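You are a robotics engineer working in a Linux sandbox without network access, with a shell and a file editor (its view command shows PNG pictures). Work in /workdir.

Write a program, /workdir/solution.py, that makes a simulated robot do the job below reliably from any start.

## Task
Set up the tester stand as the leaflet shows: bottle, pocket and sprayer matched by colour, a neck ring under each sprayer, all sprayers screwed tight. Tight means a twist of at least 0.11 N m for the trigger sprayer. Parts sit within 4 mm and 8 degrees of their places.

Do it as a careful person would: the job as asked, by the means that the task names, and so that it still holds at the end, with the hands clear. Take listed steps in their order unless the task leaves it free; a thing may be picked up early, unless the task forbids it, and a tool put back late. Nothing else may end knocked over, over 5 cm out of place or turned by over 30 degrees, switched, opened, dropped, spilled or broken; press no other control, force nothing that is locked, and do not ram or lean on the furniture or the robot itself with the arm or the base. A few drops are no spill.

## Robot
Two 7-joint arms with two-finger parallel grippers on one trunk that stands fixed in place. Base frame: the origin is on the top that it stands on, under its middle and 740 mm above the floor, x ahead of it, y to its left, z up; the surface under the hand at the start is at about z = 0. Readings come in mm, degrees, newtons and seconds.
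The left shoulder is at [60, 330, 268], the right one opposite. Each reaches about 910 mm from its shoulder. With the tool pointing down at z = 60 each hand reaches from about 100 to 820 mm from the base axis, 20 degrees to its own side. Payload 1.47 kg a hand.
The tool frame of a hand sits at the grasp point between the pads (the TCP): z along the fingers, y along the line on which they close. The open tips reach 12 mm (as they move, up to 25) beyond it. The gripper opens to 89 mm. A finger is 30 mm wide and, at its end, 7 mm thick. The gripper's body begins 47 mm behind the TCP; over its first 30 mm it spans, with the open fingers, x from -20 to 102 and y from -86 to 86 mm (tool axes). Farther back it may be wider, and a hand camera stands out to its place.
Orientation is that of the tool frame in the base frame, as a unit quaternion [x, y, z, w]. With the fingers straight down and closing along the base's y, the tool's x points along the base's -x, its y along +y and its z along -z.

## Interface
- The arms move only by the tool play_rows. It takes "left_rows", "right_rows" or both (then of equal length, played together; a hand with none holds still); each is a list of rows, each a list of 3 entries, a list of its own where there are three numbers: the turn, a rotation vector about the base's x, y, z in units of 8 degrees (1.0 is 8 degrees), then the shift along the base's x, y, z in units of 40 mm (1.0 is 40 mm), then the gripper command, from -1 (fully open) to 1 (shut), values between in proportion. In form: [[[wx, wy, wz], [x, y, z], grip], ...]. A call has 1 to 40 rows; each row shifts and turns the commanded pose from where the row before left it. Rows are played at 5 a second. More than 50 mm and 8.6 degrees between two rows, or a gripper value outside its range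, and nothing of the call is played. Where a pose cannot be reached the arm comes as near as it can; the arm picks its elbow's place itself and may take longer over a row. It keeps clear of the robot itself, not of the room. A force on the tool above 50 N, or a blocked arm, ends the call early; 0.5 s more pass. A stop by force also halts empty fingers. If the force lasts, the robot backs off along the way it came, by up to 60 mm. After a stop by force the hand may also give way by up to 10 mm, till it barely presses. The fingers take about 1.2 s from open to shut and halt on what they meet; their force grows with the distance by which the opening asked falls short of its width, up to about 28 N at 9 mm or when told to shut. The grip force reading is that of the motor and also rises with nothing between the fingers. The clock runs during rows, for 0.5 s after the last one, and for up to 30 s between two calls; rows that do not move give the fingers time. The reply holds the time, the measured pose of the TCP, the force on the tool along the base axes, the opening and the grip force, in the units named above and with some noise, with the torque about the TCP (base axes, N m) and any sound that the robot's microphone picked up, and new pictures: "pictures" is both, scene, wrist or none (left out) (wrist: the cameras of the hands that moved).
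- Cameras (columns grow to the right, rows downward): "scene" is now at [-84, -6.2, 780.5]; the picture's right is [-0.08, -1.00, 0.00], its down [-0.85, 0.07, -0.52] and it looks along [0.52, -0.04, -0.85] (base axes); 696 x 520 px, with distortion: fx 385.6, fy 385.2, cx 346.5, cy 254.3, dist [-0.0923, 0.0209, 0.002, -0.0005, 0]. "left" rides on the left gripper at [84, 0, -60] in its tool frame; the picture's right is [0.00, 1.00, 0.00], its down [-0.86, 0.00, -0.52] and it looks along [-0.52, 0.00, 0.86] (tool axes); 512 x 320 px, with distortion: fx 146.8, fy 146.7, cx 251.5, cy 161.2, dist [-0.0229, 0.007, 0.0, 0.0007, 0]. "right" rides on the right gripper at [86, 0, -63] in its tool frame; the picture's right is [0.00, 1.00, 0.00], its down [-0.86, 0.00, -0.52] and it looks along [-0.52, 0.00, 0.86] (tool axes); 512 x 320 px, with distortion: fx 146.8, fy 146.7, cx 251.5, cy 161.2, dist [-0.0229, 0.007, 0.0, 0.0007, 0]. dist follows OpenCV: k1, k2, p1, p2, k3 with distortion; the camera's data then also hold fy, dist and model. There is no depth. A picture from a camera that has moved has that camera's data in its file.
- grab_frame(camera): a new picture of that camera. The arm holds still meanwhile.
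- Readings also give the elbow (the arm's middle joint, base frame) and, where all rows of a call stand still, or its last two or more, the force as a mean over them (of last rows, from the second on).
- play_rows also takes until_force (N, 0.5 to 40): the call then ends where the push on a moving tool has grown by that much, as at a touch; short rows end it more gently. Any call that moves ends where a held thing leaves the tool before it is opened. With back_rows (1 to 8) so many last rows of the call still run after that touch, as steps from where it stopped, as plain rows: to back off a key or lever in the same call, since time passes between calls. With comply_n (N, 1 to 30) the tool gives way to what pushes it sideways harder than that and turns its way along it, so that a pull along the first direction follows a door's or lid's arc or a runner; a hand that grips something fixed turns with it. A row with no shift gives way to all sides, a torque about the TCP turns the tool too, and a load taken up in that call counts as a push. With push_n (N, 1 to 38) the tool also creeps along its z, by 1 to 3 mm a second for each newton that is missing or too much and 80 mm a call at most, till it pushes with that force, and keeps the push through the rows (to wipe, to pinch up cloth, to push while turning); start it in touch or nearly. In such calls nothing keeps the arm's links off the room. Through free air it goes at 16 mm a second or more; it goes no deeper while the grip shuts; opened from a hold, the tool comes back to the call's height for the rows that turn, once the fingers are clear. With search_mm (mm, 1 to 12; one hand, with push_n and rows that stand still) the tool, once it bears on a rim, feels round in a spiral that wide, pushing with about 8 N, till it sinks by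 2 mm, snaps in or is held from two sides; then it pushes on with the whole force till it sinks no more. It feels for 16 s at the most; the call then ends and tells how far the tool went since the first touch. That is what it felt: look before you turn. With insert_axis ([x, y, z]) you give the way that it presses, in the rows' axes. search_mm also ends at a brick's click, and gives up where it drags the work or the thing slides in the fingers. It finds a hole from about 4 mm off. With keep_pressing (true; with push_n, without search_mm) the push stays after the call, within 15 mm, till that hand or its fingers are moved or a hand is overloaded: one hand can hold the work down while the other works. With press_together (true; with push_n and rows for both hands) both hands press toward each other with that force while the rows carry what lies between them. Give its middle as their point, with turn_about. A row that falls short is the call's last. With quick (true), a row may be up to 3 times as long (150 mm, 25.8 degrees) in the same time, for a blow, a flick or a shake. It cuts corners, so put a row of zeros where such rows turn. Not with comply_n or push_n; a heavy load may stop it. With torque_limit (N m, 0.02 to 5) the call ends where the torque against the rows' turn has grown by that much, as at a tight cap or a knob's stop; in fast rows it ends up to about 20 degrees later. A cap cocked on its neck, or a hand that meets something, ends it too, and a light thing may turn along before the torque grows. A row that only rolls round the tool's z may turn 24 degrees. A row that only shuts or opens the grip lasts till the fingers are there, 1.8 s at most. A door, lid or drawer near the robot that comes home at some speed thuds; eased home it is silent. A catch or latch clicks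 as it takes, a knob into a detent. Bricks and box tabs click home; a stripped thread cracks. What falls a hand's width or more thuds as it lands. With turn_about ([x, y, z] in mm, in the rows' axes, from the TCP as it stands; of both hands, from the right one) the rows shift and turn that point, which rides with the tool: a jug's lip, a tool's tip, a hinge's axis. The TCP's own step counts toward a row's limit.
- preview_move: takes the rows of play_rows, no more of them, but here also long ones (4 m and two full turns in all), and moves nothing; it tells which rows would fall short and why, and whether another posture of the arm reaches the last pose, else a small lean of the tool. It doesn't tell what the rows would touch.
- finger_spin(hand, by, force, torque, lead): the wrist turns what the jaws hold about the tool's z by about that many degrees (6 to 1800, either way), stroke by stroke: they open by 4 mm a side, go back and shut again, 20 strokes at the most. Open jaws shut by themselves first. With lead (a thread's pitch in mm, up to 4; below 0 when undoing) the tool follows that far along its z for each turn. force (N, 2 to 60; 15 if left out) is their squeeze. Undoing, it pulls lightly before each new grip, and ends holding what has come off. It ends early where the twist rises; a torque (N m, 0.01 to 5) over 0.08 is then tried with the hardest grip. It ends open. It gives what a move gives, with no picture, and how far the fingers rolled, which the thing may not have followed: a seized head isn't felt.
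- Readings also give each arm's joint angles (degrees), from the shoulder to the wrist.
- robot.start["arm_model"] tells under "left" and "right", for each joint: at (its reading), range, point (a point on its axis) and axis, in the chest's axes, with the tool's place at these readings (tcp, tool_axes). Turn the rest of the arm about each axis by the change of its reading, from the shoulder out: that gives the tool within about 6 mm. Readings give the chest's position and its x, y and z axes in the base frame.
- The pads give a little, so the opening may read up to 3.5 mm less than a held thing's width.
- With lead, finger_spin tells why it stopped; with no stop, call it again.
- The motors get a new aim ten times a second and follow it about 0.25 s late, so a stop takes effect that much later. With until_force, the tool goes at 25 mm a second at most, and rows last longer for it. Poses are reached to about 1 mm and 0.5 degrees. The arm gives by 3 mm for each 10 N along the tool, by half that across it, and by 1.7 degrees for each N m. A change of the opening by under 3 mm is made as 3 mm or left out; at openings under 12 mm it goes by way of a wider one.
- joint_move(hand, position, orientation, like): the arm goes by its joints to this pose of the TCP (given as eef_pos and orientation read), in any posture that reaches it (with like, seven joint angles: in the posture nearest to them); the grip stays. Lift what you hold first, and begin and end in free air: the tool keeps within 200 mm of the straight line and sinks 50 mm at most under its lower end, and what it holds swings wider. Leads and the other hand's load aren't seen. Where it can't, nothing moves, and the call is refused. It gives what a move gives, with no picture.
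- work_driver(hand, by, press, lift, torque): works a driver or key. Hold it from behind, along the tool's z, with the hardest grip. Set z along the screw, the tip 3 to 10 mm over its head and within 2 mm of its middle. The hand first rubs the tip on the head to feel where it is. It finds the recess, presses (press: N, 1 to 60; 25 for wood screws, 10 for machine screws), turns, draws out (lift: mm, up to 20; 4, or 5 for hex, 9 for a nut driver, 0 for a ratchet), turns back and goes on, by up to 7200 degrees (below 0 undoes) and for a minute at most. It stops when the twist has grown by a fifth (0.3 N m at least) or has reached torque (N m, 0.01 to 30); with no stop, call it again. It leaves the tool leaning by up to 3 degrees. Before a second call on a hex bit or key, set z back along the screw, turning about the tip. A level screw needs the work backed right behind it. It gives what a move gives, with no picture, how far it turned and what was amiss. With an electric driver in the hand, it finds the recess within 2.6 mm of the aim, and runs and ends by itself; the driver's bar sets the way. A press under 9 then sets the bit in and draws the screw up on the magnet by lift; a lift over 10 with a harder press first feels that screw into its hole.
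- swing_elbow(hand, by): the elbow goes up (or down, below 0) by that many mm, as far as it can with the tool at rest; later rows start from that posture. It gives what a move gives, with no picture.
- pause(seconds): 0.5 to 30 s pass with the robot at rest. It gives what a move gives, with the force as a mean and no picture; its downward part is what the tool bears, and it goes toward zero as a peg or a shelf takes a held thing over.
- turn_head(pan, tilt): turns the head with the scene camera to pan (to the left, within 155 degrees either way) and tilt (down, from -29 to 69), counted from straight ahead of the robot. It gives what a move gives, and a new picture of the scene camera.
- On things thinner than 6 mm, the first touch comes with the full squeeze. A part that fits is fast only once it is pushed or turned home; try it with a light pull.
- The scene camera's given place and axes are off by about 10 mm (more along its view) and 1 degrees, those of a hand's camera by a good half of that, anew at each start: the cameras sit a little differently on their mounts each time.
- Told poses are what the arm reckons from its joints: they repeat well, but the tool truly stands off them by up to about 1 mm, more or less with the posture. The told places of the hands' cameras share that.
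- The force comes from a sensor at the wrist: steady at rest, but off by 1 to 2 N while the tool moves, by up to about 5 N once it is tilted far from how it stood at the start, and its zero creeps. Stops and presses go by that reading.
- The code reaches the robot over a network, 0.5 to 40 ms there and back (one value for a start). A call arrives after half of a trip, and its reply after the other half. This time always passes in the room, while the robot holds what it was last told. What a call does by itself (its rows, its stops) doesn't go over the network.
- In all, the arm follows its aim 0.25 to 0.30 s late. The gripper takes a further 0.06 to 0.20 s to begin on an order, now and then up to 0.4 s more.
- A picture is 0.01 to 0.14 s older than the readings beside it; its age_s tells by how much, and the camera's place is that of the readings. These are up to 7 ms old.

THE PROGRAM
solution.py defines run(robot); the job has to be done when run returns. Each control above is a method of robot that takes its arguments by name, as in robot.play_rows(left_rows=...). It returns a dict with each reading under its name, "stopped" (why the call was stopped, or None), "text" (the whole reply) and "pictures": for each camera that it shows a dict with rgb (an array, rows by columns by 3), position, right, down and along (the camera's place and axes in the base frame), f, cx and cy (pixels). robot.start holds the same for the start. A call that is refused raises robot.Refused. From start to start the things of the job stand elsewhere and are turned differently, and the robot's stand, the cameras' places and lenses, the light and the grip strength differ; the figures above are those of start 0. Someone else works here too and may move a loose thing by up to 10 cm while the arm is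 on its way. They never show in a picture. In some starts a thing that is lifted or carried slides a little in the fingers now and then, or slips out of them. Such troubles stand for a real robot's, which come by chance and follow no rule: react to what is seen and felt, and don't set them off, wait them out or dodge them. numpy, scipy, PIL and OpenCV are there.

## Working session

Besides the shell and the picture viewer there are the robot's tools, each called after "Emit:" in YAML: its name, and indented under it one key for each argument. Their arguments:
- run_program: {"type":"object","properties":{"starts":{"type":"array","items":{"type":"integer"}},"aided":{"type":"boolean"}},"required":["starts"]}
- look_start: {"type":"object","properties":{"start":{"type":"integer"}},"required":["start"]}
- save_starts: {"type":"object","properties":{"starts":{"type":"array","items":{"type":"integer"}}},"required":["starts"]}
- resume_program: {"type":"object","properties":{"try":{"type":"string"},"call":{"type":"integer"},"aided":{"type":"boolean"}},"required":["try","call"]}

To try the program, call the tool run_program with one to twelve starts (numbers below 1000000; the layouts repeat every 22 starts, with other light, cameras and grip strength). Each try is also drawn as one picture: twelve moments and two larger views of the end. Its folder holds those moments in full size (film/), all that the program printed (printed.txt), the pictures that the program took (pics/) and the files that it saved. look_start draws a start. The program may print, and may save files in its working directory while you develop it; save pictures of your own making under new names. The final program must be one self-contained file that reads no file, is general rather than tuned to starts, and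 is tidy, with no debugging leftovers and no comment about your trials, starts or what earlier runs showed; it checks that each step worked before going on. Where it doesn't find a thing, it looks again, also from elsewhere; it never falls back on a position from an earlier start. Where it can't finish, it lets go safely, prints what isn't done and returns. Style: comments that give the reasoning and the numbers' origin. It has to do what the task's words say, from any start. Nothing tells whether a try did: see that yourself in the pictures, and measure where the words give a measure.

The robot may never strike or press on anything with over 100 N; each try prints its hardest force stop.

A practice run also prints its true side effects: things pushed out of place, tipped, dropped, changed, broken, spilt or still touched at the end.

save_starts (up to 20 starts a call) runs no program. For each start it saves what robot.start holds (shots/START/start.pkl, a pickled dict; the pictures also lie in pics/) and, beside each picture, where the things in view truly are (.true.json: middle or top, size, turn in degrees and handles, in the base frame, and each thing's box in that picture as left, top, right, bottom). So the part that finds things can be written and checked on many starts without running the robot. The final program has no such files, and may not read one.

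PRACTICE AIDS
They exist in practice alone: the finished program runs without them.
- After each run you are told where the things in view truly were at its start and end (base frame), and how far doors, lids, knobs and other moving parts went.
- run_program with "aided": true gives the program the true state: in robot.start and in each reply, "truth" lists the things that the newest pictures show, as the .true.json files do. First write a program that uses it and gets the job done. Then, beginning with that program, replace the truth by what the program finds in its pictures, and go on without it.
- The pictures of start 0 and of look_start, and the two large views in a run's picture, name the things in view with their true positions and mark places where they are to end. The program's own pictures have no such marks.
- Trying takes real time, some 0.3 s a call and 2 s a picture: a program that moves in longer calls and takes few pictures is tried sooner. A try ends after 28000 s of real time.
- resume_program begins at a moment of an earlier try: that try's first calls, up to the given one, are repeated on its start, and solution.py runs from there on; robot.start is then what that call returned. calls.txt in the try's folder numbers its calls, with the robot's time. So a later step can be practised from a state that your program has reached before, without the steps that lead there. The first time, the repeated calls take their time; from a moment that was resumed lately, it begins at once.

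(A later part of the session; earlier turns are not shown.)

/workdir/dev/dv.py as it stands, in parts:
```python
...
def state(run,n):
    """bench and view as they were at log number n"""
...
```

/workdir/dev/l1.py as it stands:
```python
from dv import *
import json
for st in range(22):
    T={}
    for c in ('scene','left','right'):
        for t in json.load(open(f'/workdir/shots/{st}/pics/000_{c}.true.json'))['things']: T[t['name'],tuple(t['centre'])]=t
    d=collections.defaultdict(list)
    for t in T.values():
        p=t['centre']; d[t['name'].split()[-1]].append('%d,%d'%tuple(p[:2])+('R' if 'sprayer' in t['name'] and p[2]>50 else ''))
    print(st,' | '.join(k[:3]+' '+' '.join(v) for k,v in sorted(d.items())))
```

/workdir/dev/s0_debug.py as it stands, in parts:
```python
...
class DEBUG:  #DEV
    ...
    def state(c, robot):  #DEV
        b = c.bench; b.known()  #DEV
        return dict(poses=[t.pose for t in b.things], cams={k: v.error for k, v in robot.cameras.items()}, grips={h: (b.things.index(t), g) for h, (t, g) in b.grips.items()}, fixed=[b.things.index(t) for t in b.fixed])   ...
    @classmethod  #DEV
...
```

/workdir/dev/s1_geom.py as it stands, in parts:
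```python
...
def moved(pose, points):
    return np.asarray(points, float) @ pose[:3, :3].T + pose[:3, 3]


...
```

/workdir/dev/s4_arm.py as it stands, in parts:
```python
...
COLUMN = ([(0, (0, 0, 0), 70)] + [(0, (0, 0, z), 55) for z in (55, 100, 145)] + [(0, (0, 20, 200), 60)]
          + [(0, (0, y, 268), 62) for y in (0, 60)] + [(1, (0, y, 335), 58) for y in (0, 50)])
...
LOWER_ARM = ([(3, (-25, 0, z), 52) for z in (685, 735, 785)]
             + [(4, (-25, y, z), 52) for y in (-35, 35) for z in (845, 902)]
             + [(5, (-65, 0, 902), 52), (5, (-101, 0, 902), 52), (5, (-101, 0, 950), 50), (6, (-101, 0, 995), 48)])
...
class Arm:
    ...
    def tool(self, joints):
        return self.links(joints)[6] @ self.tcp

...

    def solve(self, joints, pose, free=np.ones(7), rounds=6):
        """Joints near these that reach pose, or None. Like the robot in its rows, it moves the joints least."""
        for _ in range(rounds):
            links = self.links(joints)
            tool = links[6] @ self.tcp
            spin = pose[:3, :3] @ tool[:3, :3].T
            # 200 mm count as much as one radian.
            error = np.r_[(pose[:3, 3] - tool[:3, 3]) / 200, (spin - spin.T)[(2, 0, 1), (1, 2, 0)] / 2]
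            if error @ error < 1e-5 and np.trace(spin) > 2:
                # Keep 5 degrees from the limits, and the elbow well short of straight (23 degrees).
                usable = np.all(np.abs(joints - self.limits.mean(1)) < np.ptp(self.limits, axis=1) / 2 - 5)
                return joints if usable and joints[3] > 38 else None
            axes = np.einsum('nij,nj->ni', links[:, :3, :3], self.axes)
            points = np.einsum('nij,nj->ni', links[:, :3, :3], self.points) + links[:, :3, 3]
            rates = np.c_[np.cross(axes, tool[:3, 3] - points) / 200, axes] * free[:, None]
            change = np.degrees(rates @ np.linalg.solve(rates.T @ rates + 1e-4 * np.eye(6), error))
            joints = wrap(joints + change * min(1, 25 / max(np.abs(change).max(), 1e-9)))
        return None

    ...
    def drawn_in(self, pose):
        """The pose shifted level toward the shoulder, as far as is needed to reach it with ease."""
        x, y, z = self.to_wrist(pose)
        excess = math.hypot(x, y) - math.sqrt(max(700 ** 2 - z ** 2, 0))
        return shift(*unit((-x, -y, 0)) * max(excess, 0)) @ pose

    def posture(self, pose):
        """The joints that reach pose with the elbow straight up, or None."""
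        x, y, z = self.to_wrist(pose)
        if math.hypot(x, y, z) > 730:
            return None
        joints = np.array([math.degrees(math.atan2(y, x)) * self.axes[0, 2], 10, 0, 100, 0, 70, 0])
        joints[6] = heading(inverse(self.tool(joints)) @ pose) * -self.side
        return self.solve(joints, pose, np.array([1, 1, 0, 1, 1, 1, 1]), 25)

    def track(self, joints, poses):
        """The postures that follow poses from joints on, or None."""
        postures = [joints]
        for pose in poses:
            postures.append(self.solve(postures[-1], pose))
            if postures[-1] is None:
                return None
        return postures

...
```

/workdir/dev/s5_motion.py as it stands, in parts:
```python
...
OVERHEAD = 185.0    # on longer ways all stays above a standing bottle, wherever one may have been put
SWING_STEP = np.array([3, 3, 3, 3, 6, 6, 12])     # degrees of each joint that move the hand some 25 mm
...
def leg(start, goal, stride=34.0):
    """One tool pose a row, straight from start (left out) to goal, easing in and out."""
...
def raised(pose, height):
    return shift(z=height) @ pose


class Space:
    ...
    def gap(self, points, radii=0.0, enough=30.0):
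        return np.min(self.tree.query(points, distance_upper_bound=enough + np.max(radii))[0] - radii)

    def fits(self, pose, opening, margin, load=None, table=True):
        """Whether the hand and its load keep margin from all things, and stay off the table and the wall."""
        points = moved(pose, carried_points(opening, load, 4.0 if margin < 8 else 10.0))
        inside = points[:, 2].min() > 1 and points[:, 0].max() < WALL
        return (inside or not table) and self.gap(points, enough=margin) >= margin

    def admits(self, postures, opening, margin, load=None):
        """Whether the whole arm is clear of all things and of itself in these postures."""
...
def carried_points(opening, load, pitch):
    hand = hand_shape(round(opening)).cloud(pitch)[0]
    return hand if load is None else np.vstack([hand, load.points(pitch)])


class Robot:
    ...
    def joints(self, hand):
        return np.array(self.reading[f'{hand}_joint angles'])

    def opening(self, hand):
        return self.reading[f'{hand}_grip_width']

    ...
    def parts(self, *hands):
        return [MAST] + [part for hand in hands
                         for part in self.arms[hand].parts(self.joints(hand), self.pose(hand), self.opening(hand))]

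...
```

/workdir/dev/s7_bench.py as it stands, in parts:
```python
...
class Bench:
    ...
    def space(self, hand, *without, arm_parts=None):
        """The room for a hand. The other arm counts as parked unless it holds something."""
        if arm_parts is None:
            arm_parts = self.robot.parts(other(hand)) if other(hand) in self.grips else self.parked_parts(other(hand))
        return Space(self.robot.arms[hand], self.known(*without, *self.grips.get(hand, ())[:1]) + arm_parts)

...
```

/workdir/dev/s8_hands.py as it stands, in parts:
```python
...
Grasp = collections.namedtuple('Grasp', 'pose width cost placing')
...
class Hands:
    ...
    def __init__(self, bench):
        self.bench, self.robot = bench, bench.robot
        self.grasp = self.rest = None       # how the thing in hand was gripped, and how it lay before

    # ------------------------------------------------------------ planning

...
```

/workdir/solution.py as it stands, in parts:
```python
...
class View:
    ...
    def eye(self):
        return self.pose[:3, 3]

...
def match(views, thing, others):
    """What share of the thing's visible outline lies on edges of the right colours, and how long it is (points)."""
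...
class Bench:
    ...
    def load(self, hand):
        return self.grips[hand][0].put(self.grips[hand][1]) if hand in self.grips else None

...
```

View /tmp/a.png

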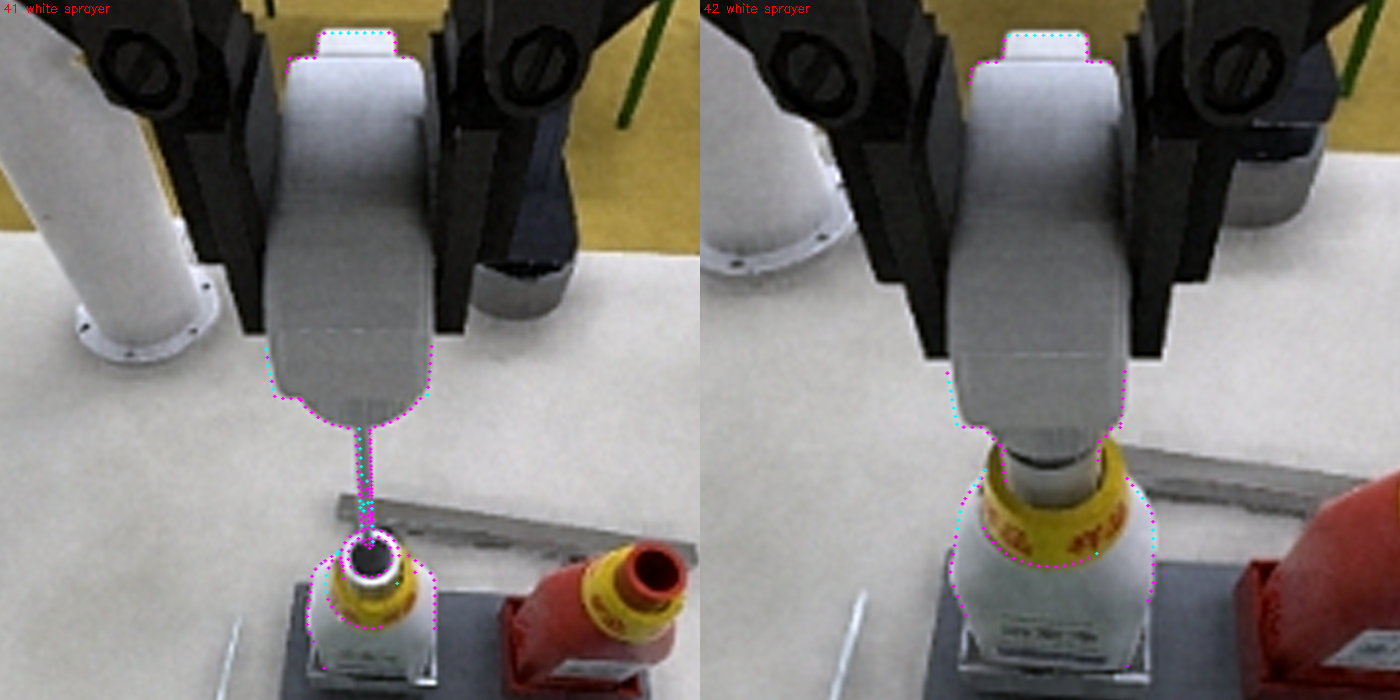

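```bash
cd /workdir/dev; sed -n 83,110p ../runs/006_start20/solution.py | cut -c1-200; tail -25 ../runs/007_start20/solution.py | cut -c1-200; head -20 ../runs/007_start20/printed.txt | cut -c1-200
```

```text
    b.go('right',[430,-280,172],until_force=6); b.show('right')
    b.setgrip('right',1,3); b.show('right'); b.snap('right','sprheld')
    b.go('right',[430,-280,330],step=25); b.settle(); b.snap('right','sprheld'); b.settle(); b.truth('sprayer')
    b.go('right',[430,-280,420]); b.go('right',[400,-20,420])
    b.look('left',[400,-20,385],150,-90,5); b.settle(); b.show('left'); b.snap('left','spr')
    for i in range(6):
        b.spin('right',-45); b.settle(); b.show('right'); b.snap('left','spr')
    b.spin('right',90)
    b.look('left',[400,-20,380],160,-90,-15); b.settle(); b.show('left'); b.snap('left','spr')
    b.spin('right',90); b.settle();b.snap('left','spr')
    b.truth('sprayer')
    b.look('right',[425,-250,155],170,-180,40); b.settle(); b.show('right'); b.snap('right','rack')
    b.go('right',[430,-300,330],Rz(-180)@DOWN)
    b.go('right',[430,-400,330],Rz(-270)@DOWN)
    b.look('right',[425,-280,150],150,-270,25); b.settle(); b.show('right'); b.snap('right','rack')
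    b.go('right',[430,-350,330],Rz(-270)@DOWN)
    b.go('right',[430,-300,330],Rz(-140)@DOWN)
    # ring
    b.go('right',[234,-126,250],Rz(-20)@DOWN); b.setgrip('right',-0.35)
    b.go('right',[234,-126,60])
    b.go('right',[234,-126,26],until_force=6); b.show('right')
    b.setgrip('right',0.3,3); b.show('right')
    b.go('right',[234,-126,300])
    b.go('right',[459.2,-7.5,300]);b.go('right',[459.2,-7.5,230]); b.settle(); b.snap('right','ringabove');b.settle(); b.truth('ring')
    b.go('right',[459.2,-7.5,170],until_force=4); b.show('right'); b.snap('right','ringon'); b.settle(); b.truth('ring')
    b.setgrip('right',-0.3); b.go('right',[459.2,-7.5,280]); b.snap('right','ringout'); b.settle(); b.truth('ring')
    # sprayer
    b.go('right',[430,-280,280],DOWN); b.go('right',[430,-280,215])
    b.go('right',[430,-280,176],until_force=6); b.show('right')
    b.setgrip('right',1,3); b.show('right')
    b.go('right',[430,-280,390],step=25); b.settle(); b.snap('right','sprheld'); b.settle(); b.truth('sprayer')
    b.go('right',[459.2,-7.5,390]); b.settle(); b.snap('right','sprabove')
    b.jm('left',[459,300,330],Rz(-90)@Ry(-58.8)@DOWN)
    b.look('left',[459,-7.5,215],260,-90,10); b.settle(); b.show('left'); b.snap('left','spr'); b.settle(); b.truth('sprayer')
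    b.go('right',[459.2,-7.5,270],until_force=4); b.show('right'); b.snap('left','spr')
    b.go('right',[459.2,-7.5,200],step=5,until_force=4); b.show('right'); b.snap('left','spr'); b.settle(); b.truth('sprayer');b.truth('bottle')
 t 114.3 left [459.0, -7.0, 189.3] [0.713, -0.701, 0.003, 0.003] F [-0.1, -0.9, 0.8] T [-0.16, 0.0, 0.01] w 22.7 27.9 q [98.3, 25.4, -66.6, 107.9, 26.5, 63.7, -67.5] stop stopped in row 2 (left hand):
 t 125.6 right [405.4, -441.4, 127.2] [0.699, 0.702, 0.097, -0.101] F [-0.3, -0.3, -0.2] T [0.05, -0.03, 0.01] w 88.8 0.0 q [61.1, -53.8, -80.9, 139.1, -41.7, 65.2, -79.9] stop None
 t 131.1 right [389.9, -432.2, 99.5] [0.175, 0.983, 0.011, -0.054] F [-0.1, -0.2, 0.0] T [0.04, -0.01, 0.03] w 88.8 0.2 q [70.2, -63.8, -80.4, 141.2, -61.0, 79.4, -130.3] stop None
 t 138.2 right [425.2, -189.2, 234.0] [0.696, 0.699, -0.115, 0.115] F [0.3, -0.3, -0.1] T [0.03, 0.05, 0.01] w 88.8 0.0 q [69.0, -10.1, -36.4, 124.1, -22.3, 75.9, -49.1] stop None
 t 147.0 right [455.7, -249.9, 234.6] [0.987, 0.0, -0.162, -0.001] F [0.4, 0.0, -0.1] T [0.01, 0.06, 0.03] w 88.8 0.0 q [44.3, 2.8, -35.4, 111.3, 4.5, 84.9, 7.5] stop None
 t 154.1 right [425.5, -312.9, 209.8] [-0.676, 0.678, 0.205, 0.205] F [0.0, -0.7, -0.2] T [0.11, 0.0, 0.03] w 88.8 0.1 q [30.5, -18.4, -43.3, 138.1, 22.9, 64.1, 67.9] stop None
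 t 169.3 right [233.8, -125.7, 26.3] [0.172, 0.985, -0.003, 0.0] F [0.2, -0.2, 0.0] T [0.03, 0.04, 0.03] w 59.9 0.0 q [95.7, -15.4, -54.8, 168.1, -31.8, 24.6, -88.8] stop None
 t 171.1 right [233.7, -125.8, 26.3] [0.172, 0.985, -0.003, 0.0] F [0.2, -0.4, 0.0] T [0.06, 0.04, 0.02] w 39.2 20.3 q [95.7, -15.5, -54.7, 168.1, -31.8, 24.6, -88.8] stop None
   truth [([460.0, -8.0, 212.0], 44.0, 1), ([253.0, -256.0, 9.0], 77.0, 0), ([322.0, -137.0, 9.0], -58.0, 0), ([146.0, -267.0, 9.0], -51.0, 0)]
 t 181.7 right [459.3, -7.6, 191.1] [0.172, 0.985, -0.003, 0.0] F [0.4, -0.2, 0.2] T [0.03, 0.07, 0.02] w 38.4 16.1 q [94.4, 19.9, -61.5, 109.8, 19.6, 62.2, -135.3] stop stopped in row 2 (right hand):
   truth [([460.0, -8.0, 173.0], 44.0, 0), ([253.0, -256.0, 9.0], 77.0, 0), ([322.0, -137.0, 9.0], -58.0, 0), ([146.0, -267.0, 9.0], -51.0, 0)]
   truth [([460.0, -8.0, 173.0], 44.0, 0), ([253.0, -256.0, 9.0], 77.0, 0), ([322.0, -137.0, 9.0], -58.0, 0), ([146.0, -267.0, 9.0], -51.0, 0)]
 t 191.7 right [430.1, -280.7, 176.2] [-0.001, 1.0, 0.001, 0.0] F [-0.1, 0.0, -0.1] T [0.0, -0.01, 0.02] w 57.7 0.0 q [81.4, -40.6, -66.2, 138.6, -40.4, 66.7, -139.9] stop None
 t 193.7 right [430.1, -280.7, 176.1] [-0.001, 1.0, 0.0, 0.0] F [-0.1, -0.3, 0.0] T [0.02, -0.01, 0.03] w 26.0 28.2 q [81.4, -40.6, -66.2, 138.6, -40.4, 66.7, -139.9] stop None
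   truth [([422.0, -279.0, 310.0], -90.0, 0), ([449.0, -116.0, 18.0], 163.0, 94), ([415.0, -424.0, 15.0], -131.0, 90), ([422.0, -220.0, 96.0], -90.0, 0)]
jm t 204.4 left [459.7, 300.2, 330.3] [0.615, 0.616, -0.348, 0.348] F [-0.1, 0.0, 0.2] T [0.08, -0.04, 0.03] w 54.0 0.0 q [-25.6, -4.7, 0.2, 119.0, 51.3, 97.0, 56.2] stop None
 t 207.0 left [458.2, 148.0, 283.9] [0.644, 0.645, -0.29, 0.292] F [-0.1, -0.2, 0.2] T [0.1, -0.03, 0.01] w 54.0 0.1 q [-13.9, -12.5, 15.1, 130.8, 55.8, 72.0, 67.3] stop None
   truth [([452.0, -7.0, 309.0], -90.0, 0), ([449.0, -116.0, 18.0], 163.0, 94), ([415.0, -424.0, 15.0], -131.0, 90), ([422.0, -220.0, 96.0], -90.0, 0)]
 t 213.4 right [458.7, -7.5, 268.9] [-0.001, 1.0, 0.0, 0.0] F [-0.2, 0.0, -0.2] T [-0.01, -0.03, 0.02] w 26.0 27.7 q [97.6, 14.8, -65.4, 101.5, 14.1, 72.7, -151.4] stop None
 t 215.3 right [459.1, -8.3, 247.4] [-0.001, 1.0, 0.0, 0.0] F [-0.1, -0.2, 0.8] T [0.01, 0.08, 0.01] w 26.0 27.8 q [97.9, 16.3, -65.8, 104.2, 15.9, 69.7, -152.7] stop stopped in row 6 (right hand): th
```

```bash
cd /workdir/dev; export OMP_NUM_THREADS=1; cat > /tmp/o.py <<'E'
from dv import *
r,b,v=state('014_start4',36); h='right'; arm=r.arms[h]; j=r.joints(h); print(j,r.pose(h)[:3,3],r.joints('left'))
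sp=b.space(h,arm_parts=r.parts('left')); goal=arm.tool(arm.parked); start=arm.tool(j); op=r.opening(h)
pts=carried_points(op,None,10.); hang=max(-(pts@p[2,:3]).min() for p in (start,goal))
def why(P,margin):
    for k,q in enumerate(P):
        balls,radii,pose=arm.balls(q),arm.radii,arm.tool(q); column,lower=slice(len(COLUMN)),slice(-len(LOWER_ARM),None)
        hand=moved(pose,pts); near=np.vstack([np.c_[hand,np.full(len(hand),3.)],np.c_[balls[lower],radii[lower]]])
        g=[sp.gap(balls[i:i+1],radii[i]) for i in range(column.stop,len(balls))]
        a=((cdist(near[:,:3],balls[column])-near[:,3:]-radii[column]).min(),min(g),np.argmin(g)+column.stop,sp.gap(hand))
        if not sp.admits([q],op,margin): print('  ',k,len(P),q,np.array(a),balls[a[2]]); break
for height in OVERHEAD+hang+np.array([0,40,80,120,170]):
    first,last=(p if p[2,3]>=height else arm.drawn_in(raised(p,height-p[2,3])) for p in (start,goal))
    over=arm.posture(last); print(height,sp.fits(first,op,15),sp.fits(last,op,15))
    T=arm.track(j,leg(start,first)); why(T,1); high=T[-1]
    why(np.linspace(high,over,2+int(np.abs((over-high)/SWING_STEP).max())),15)
E
python - < /tmp/o.py
```

```text
[59.4 55.5 -0.3 36.1 15.5 88.4 89.1] [358.3 298.3 220.7] [-80.  -12.1   0.   97.1  -0.1  94.9  -0.1]
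209.24390065782637 True TrueTraceback (most recent call last):
  File "<stdin>", line 15, in <module>
  File "<stdin>", line 6, in why
TypeError: 'NoneType' object is not iterable
```

```bash
cd /workdir/dev; export OMP_NUM_THREADS=1; python - <<'E'
s=open('s4_arm.py').read()
s=s.replace('''    def solve(self, joints, pose, free=np.ones(7), rounds=6):
        """Joints near these that reach pose, or None. Like the robot in its rows, it moves the joints least."""
''','''    def slack(self, joints):
        """Above 0 where all joints keep 5 degrees from their limits and the elbow 15 from straight (23 degrees)."""
        return min(np.min(np.ptp(self.limits, axis=1) / 2 - np.abs(joints - self.limits.mean(1))) - 5, joints[3] - 38)

    def solve(self, joints, pose, least_slack=0.0, free=np.ones(7), rounds=6):
        """Joints near these that reach pose, or None. Like the robot in its rows, it moves the joints least."""
''')
s=s.replace('''                # Keep 5 degrees from the limits, and the elbow well short of straight (23 degrees).
                usable = np.all(np.abs(joints - self.limits.mean(1)) < np.ptp(self.limits, axis=1) / 2 - 5)
                return joints if usable and joints[3] > 38 else None
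''','''                return joints if self.slack(joints) > least_slack else None
''')
s=s.replace("self.solve(joints, pose, np.array([1, 1, 0, 1, 1, 1, 1]), 25)","self.solve(joints, pose, free=np.array([1, 1, 0, 1, 1, 1, 1]), rounds=25)")
s=s.replace("self.solve(postures[-1], pose))","self.solve(postures[-1], pose, min(self.slack(joints) - 1, 0)))")
open('s4_arm.py','w').write(s)

s=open('s0_debug.py').read()
s=s.replace("fixed=[b.things.index(t) for t in b.fixed])","fixed=[b.things.index(t) for t in b.fixed], asked=dict(robot.asked), grasp=c.hands.grasp and tuple(c.hands.grasp), rest=c.hands.rest, start={k: robot.controls.start[k] for k in ('arm_model', 'chest position')})")
s+='''    saved = None  #DEV
    @classmethod  #DEV
    def wrap(c, controls):  #DEV
        if c.saved is None: return controls  #DEV
        import base64  #DEV
        c.saved = _pickle.loads(base64.b64decode(c.saved))  #DEV
        class Proxy:  #DEV
            start = {**controls.start, **c.saved['start']}  #DEV
            def __getattr__(self, name): return getattr(controls, name)  #DEV
        return Proxy()  #DEV
    @classmethod  #DEV
    def restore(c, job):  #DEV
        s, b = c.saved, job.bench  #DEV
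        if s is None: return  #DEV
        import numpy  #DEV
        A = lambda p: None if p is None else numpy.array(p)  #DEV
        c.n = s['n']; b.survey = lambda: None  #DEV
        for t, p in zip(b.things, s['poses']): t.pose = A(p)  #DEV
        for k, e in s['cams'].items(): job.robot.cameras[k].error = A(e)  #DEV
        b.grips = {h: (b.things[i], A(g)) for h, (i, g) in s['grips'].items()}; b.fixed = {b.things[i] for i in s['fixed']}  #DEV
        job.robot.asked = s['asked']; job.hands.rest = A(s['rest']); job.hands.grasp = s['grasp'] and Grasp(A(s['grasp'][0]), *s['grasp'][1:])  #DEV
'''
open('s0_debug.py','w').write(s)
s=open('s8_hands.py').read()
s=s.replace("how it lay before\n","how it lay before\n        DEBUG.hands = self  #DEV\n")
open('s8_hands.py','w').write(s)
E
cat > build.py <<'E'
# usage: build.py [final | resume RUN N] -> ../solution.py   (N: log number, i.e. snap N-1)
import sys,re,os,glob,pickle,base64,numpy as np
os.chdir(os.path.dirname(os.path.abspath(__file__)))
a=sys.argv[1:]; final=a[:1]==['final']; out=[]
for m in sorted(f for f in os.listdir('.') if re.match(r's\d\w?_.*\.py',f)):
    L=[l for l in open(m).read().split('\n') if not (l.endswith('#DEV') and (final or re.match(r'from s\d',l)))]
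    t='\n'.join(L).strip('\n')
    if t: out.append(t)
text='\n\n\n'.join(out)+'\n'
if a[:1]==['resume']:
    run,n=a[1],int(a[2]); d=pickle.load(open(glob.glob(f'../runs/{run}/snap{n-1:03d}*')[0],'rb')); s=d['state']; s['n']=n
    if 'start' not in s:
        st=pickle.load(open(f"../shots/{int(run.split('start')[1])%22}/start.pkl",'rb')); s['start']={k:st[k] for k in('arm_model','chest position')}
        s['asked']={h:d['last'][h+'_grip_width']-12*(h in s['grips']) for h in('left','right')}; s['rest']=np.eye(4); s['grasp']=(np.eye(4),d['last']['right_grip_width'],0,True)
    def plain(x): return x.tolist() if isinstance(x,(np.ndarray,np.generic)) else {k:plain(v) for k,v in x.items()} if isinstance(x,dict) else [plain(v) for v in x] if isinstance(x,(list,tuple)) else x
    text+=f"\nDEBUG.saved = {base64.b64encode(pickle.dumps(plain(s)))!r}\n"
    calls=[l.split() for l in open(f'../runs/{run}/calls.txt')]
    print('resume at call',[c[0] for c in calls if c[-1]=='grab_frame' and abs(float(c[1])-d['last']['time'])<0.11])
open('../solution.py','w').write(text); print(text.count('\n'),'lines')
E
python l1.py 2>/dev/null | cut -c1-200 | head -24
```

```text
0 bot 362,150 381,350 448,240 228,248 | pos 258,-16 | rin 199,-247 317,-308 277,-377 337,-449 | sig 505,360 | spr 531,-331 412,-192 422,-440R 422,-320R
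1 bot 309,147 357,445 420,136 329,294 | lea 677,350 | pos 220,15 | rin 338,-225 331,-306 269,-378 299,-489 | sig 85,181 | spr 354,-371 442,-209 410,-527 506,-315
2 bot 339,250 360,452 513,249 238,328 | pos 240,25 | rin 303,-175 233,-251 196,-361 321,-372 | sig 143,102 | spr 323,-293 411,-120 427,-433 422,-220R
3 bot 302,161 415,324 443,159 286,277 | lea 677,302 | pos 229,-108 | rin 338,-193 247,-269 170,-417 268,-458 | sig 196,289 | spr 422,-380R 422,-260R 405,-477 422,-320R
4 bot 312,524 365,616 402,441 252,656 | lea 634,677 | pos 255,269 | rin 181,90 292,-30 133,-52 329,-309 | sig 155,552 | spr 422,-80R 422,40R 443,-289 422,-20R
5 bot 366,196 461,402 502,245 255,297 | lea 670,484 | pos 230,52 | rin 299,-146 130,-89 93,-234 259,-317 | sig 233,406 | spr 409,-307 422,-160R 400,-443 422,-220R
6 bot 276,282 375,336 369,446 | lea 537,550 | pos 167,114 | rin 232,-106 269,-183 192,-252 178,-363 | sig 183,430 | spr 372,-230R 372,-110R 304,-357 372,-170R
7 bot 273,175 509,337 519,103 402,183 | pos 212,-72 | rin 347,-247 207,-244 335,-392 153,-459 | sig 409,396 | spr 422,-380R 452,-179 422,-440R 422,-320R
8 bot 346,128 399,348 433,155 326,214 | pos 236,-69 | rin 330,-236 248,-284 263,-399 327,-506 | sig 231,356 | spr 422,-380R 423,-184 422,-440R 422,-320R
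9 bot 182,412 375,664 371,462 268,472 | lea 651,572 | pos 268,269 | rin 340,106 235,68 267,-82 214,-163 | sig 152,573 | spr 507,-72 422,40R 388,-209 422,-20R
10 bot 316,246 345,468 419,267 449,360 | pos 185,93 | rin 148,-102 132,-172 289,-201 217,-312 | sig 50,187 | spr 372,-280R 557,84 372,-340R 372,-220R
11 bot 209,53 252,314 314,91 160,219 | pos 104,-116 | rin 184,-300 208,-397 228,-473 86,-455 | sig 80,159 | spr 322,-430R 415,-279 409,-554 435,-364
12 bot 450,720 480,453 263,477 | lea 674,662 | pos 249,170 | rin 316,60 241,-54 323,-121 104,-164 | sig 107,651 | spr 422,-80R 422,40R 426,-183 422,-20R
13 bot 386,101 491,324 492,183 306,243 | pos 274,36 | rin 179,-192 299,-310 264,-406 391,-607 | sig 161,12 | spr 422,-380R 422,-260R 422,-440R 422,-320R
14 bot 341,371 386,590 515,331 353,491 | lea 676,530 | pos 210,183 | rin 195,-95 298,-141 105,-169 223,-256 | sig 225,447 | spr 422,-180R 422,-60R 267,-347 422,-120R
15 bot 331,100 405,333 475,130 312,261 | pos 164,-103 | rin 315,-278 232,-355 302,-353 313,-526 | sig 107,124 | spr 372,-430R 464,-202 404,-471 454,-386
16 bot 352,191 495,407 466,319 239,337 | pos 249,150 | rin 334,-124 320,-236 118,-236 304,-402 | sig 454,470 | spr 422,-280R 422,-160R 409,-358 422,-220R
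17 bot 375,456 476,635 489,478 399,540 | lea 659,666 | pos 216,261 | rin 264,74 125,-3 326,-100 221,-148 | sig 103,580 | spr 403,-128 354,93 540,-104 422,-20R
18 bot 384,143 324,435 479,225 311,237 | pos 224,-62 | rin 226,-295 293,-369 176,-424 304,-550 | sig 82,202 | spr 422,-380R 356,-199 422,-440R 422,-320R
19 bot 202,363 365,513 348,335 393,418 | lea 587,550 | pos 169,80 | rin 221,-63 266,-175 111,-99 141,-222 | spr 372,-230R 390,-44 334,-322 372,-170R
20 bot 403,251 350,547 326,266 310,386 | pos 228,60 | rin 234,-126 253,-256 322,-137 146,-267 | sig 494,357 | spr 422,-280R 449,-116 415,-424 422,-220R
21 bot 370,149 395,398 460,136 452,251 | lea 670,237 | pos 236,-106 | rin 332,-212 271,-286 199,-333 197,-457 | sig 172,95 | spr 422,-380R 467,-172 502,-480 508,-354
```

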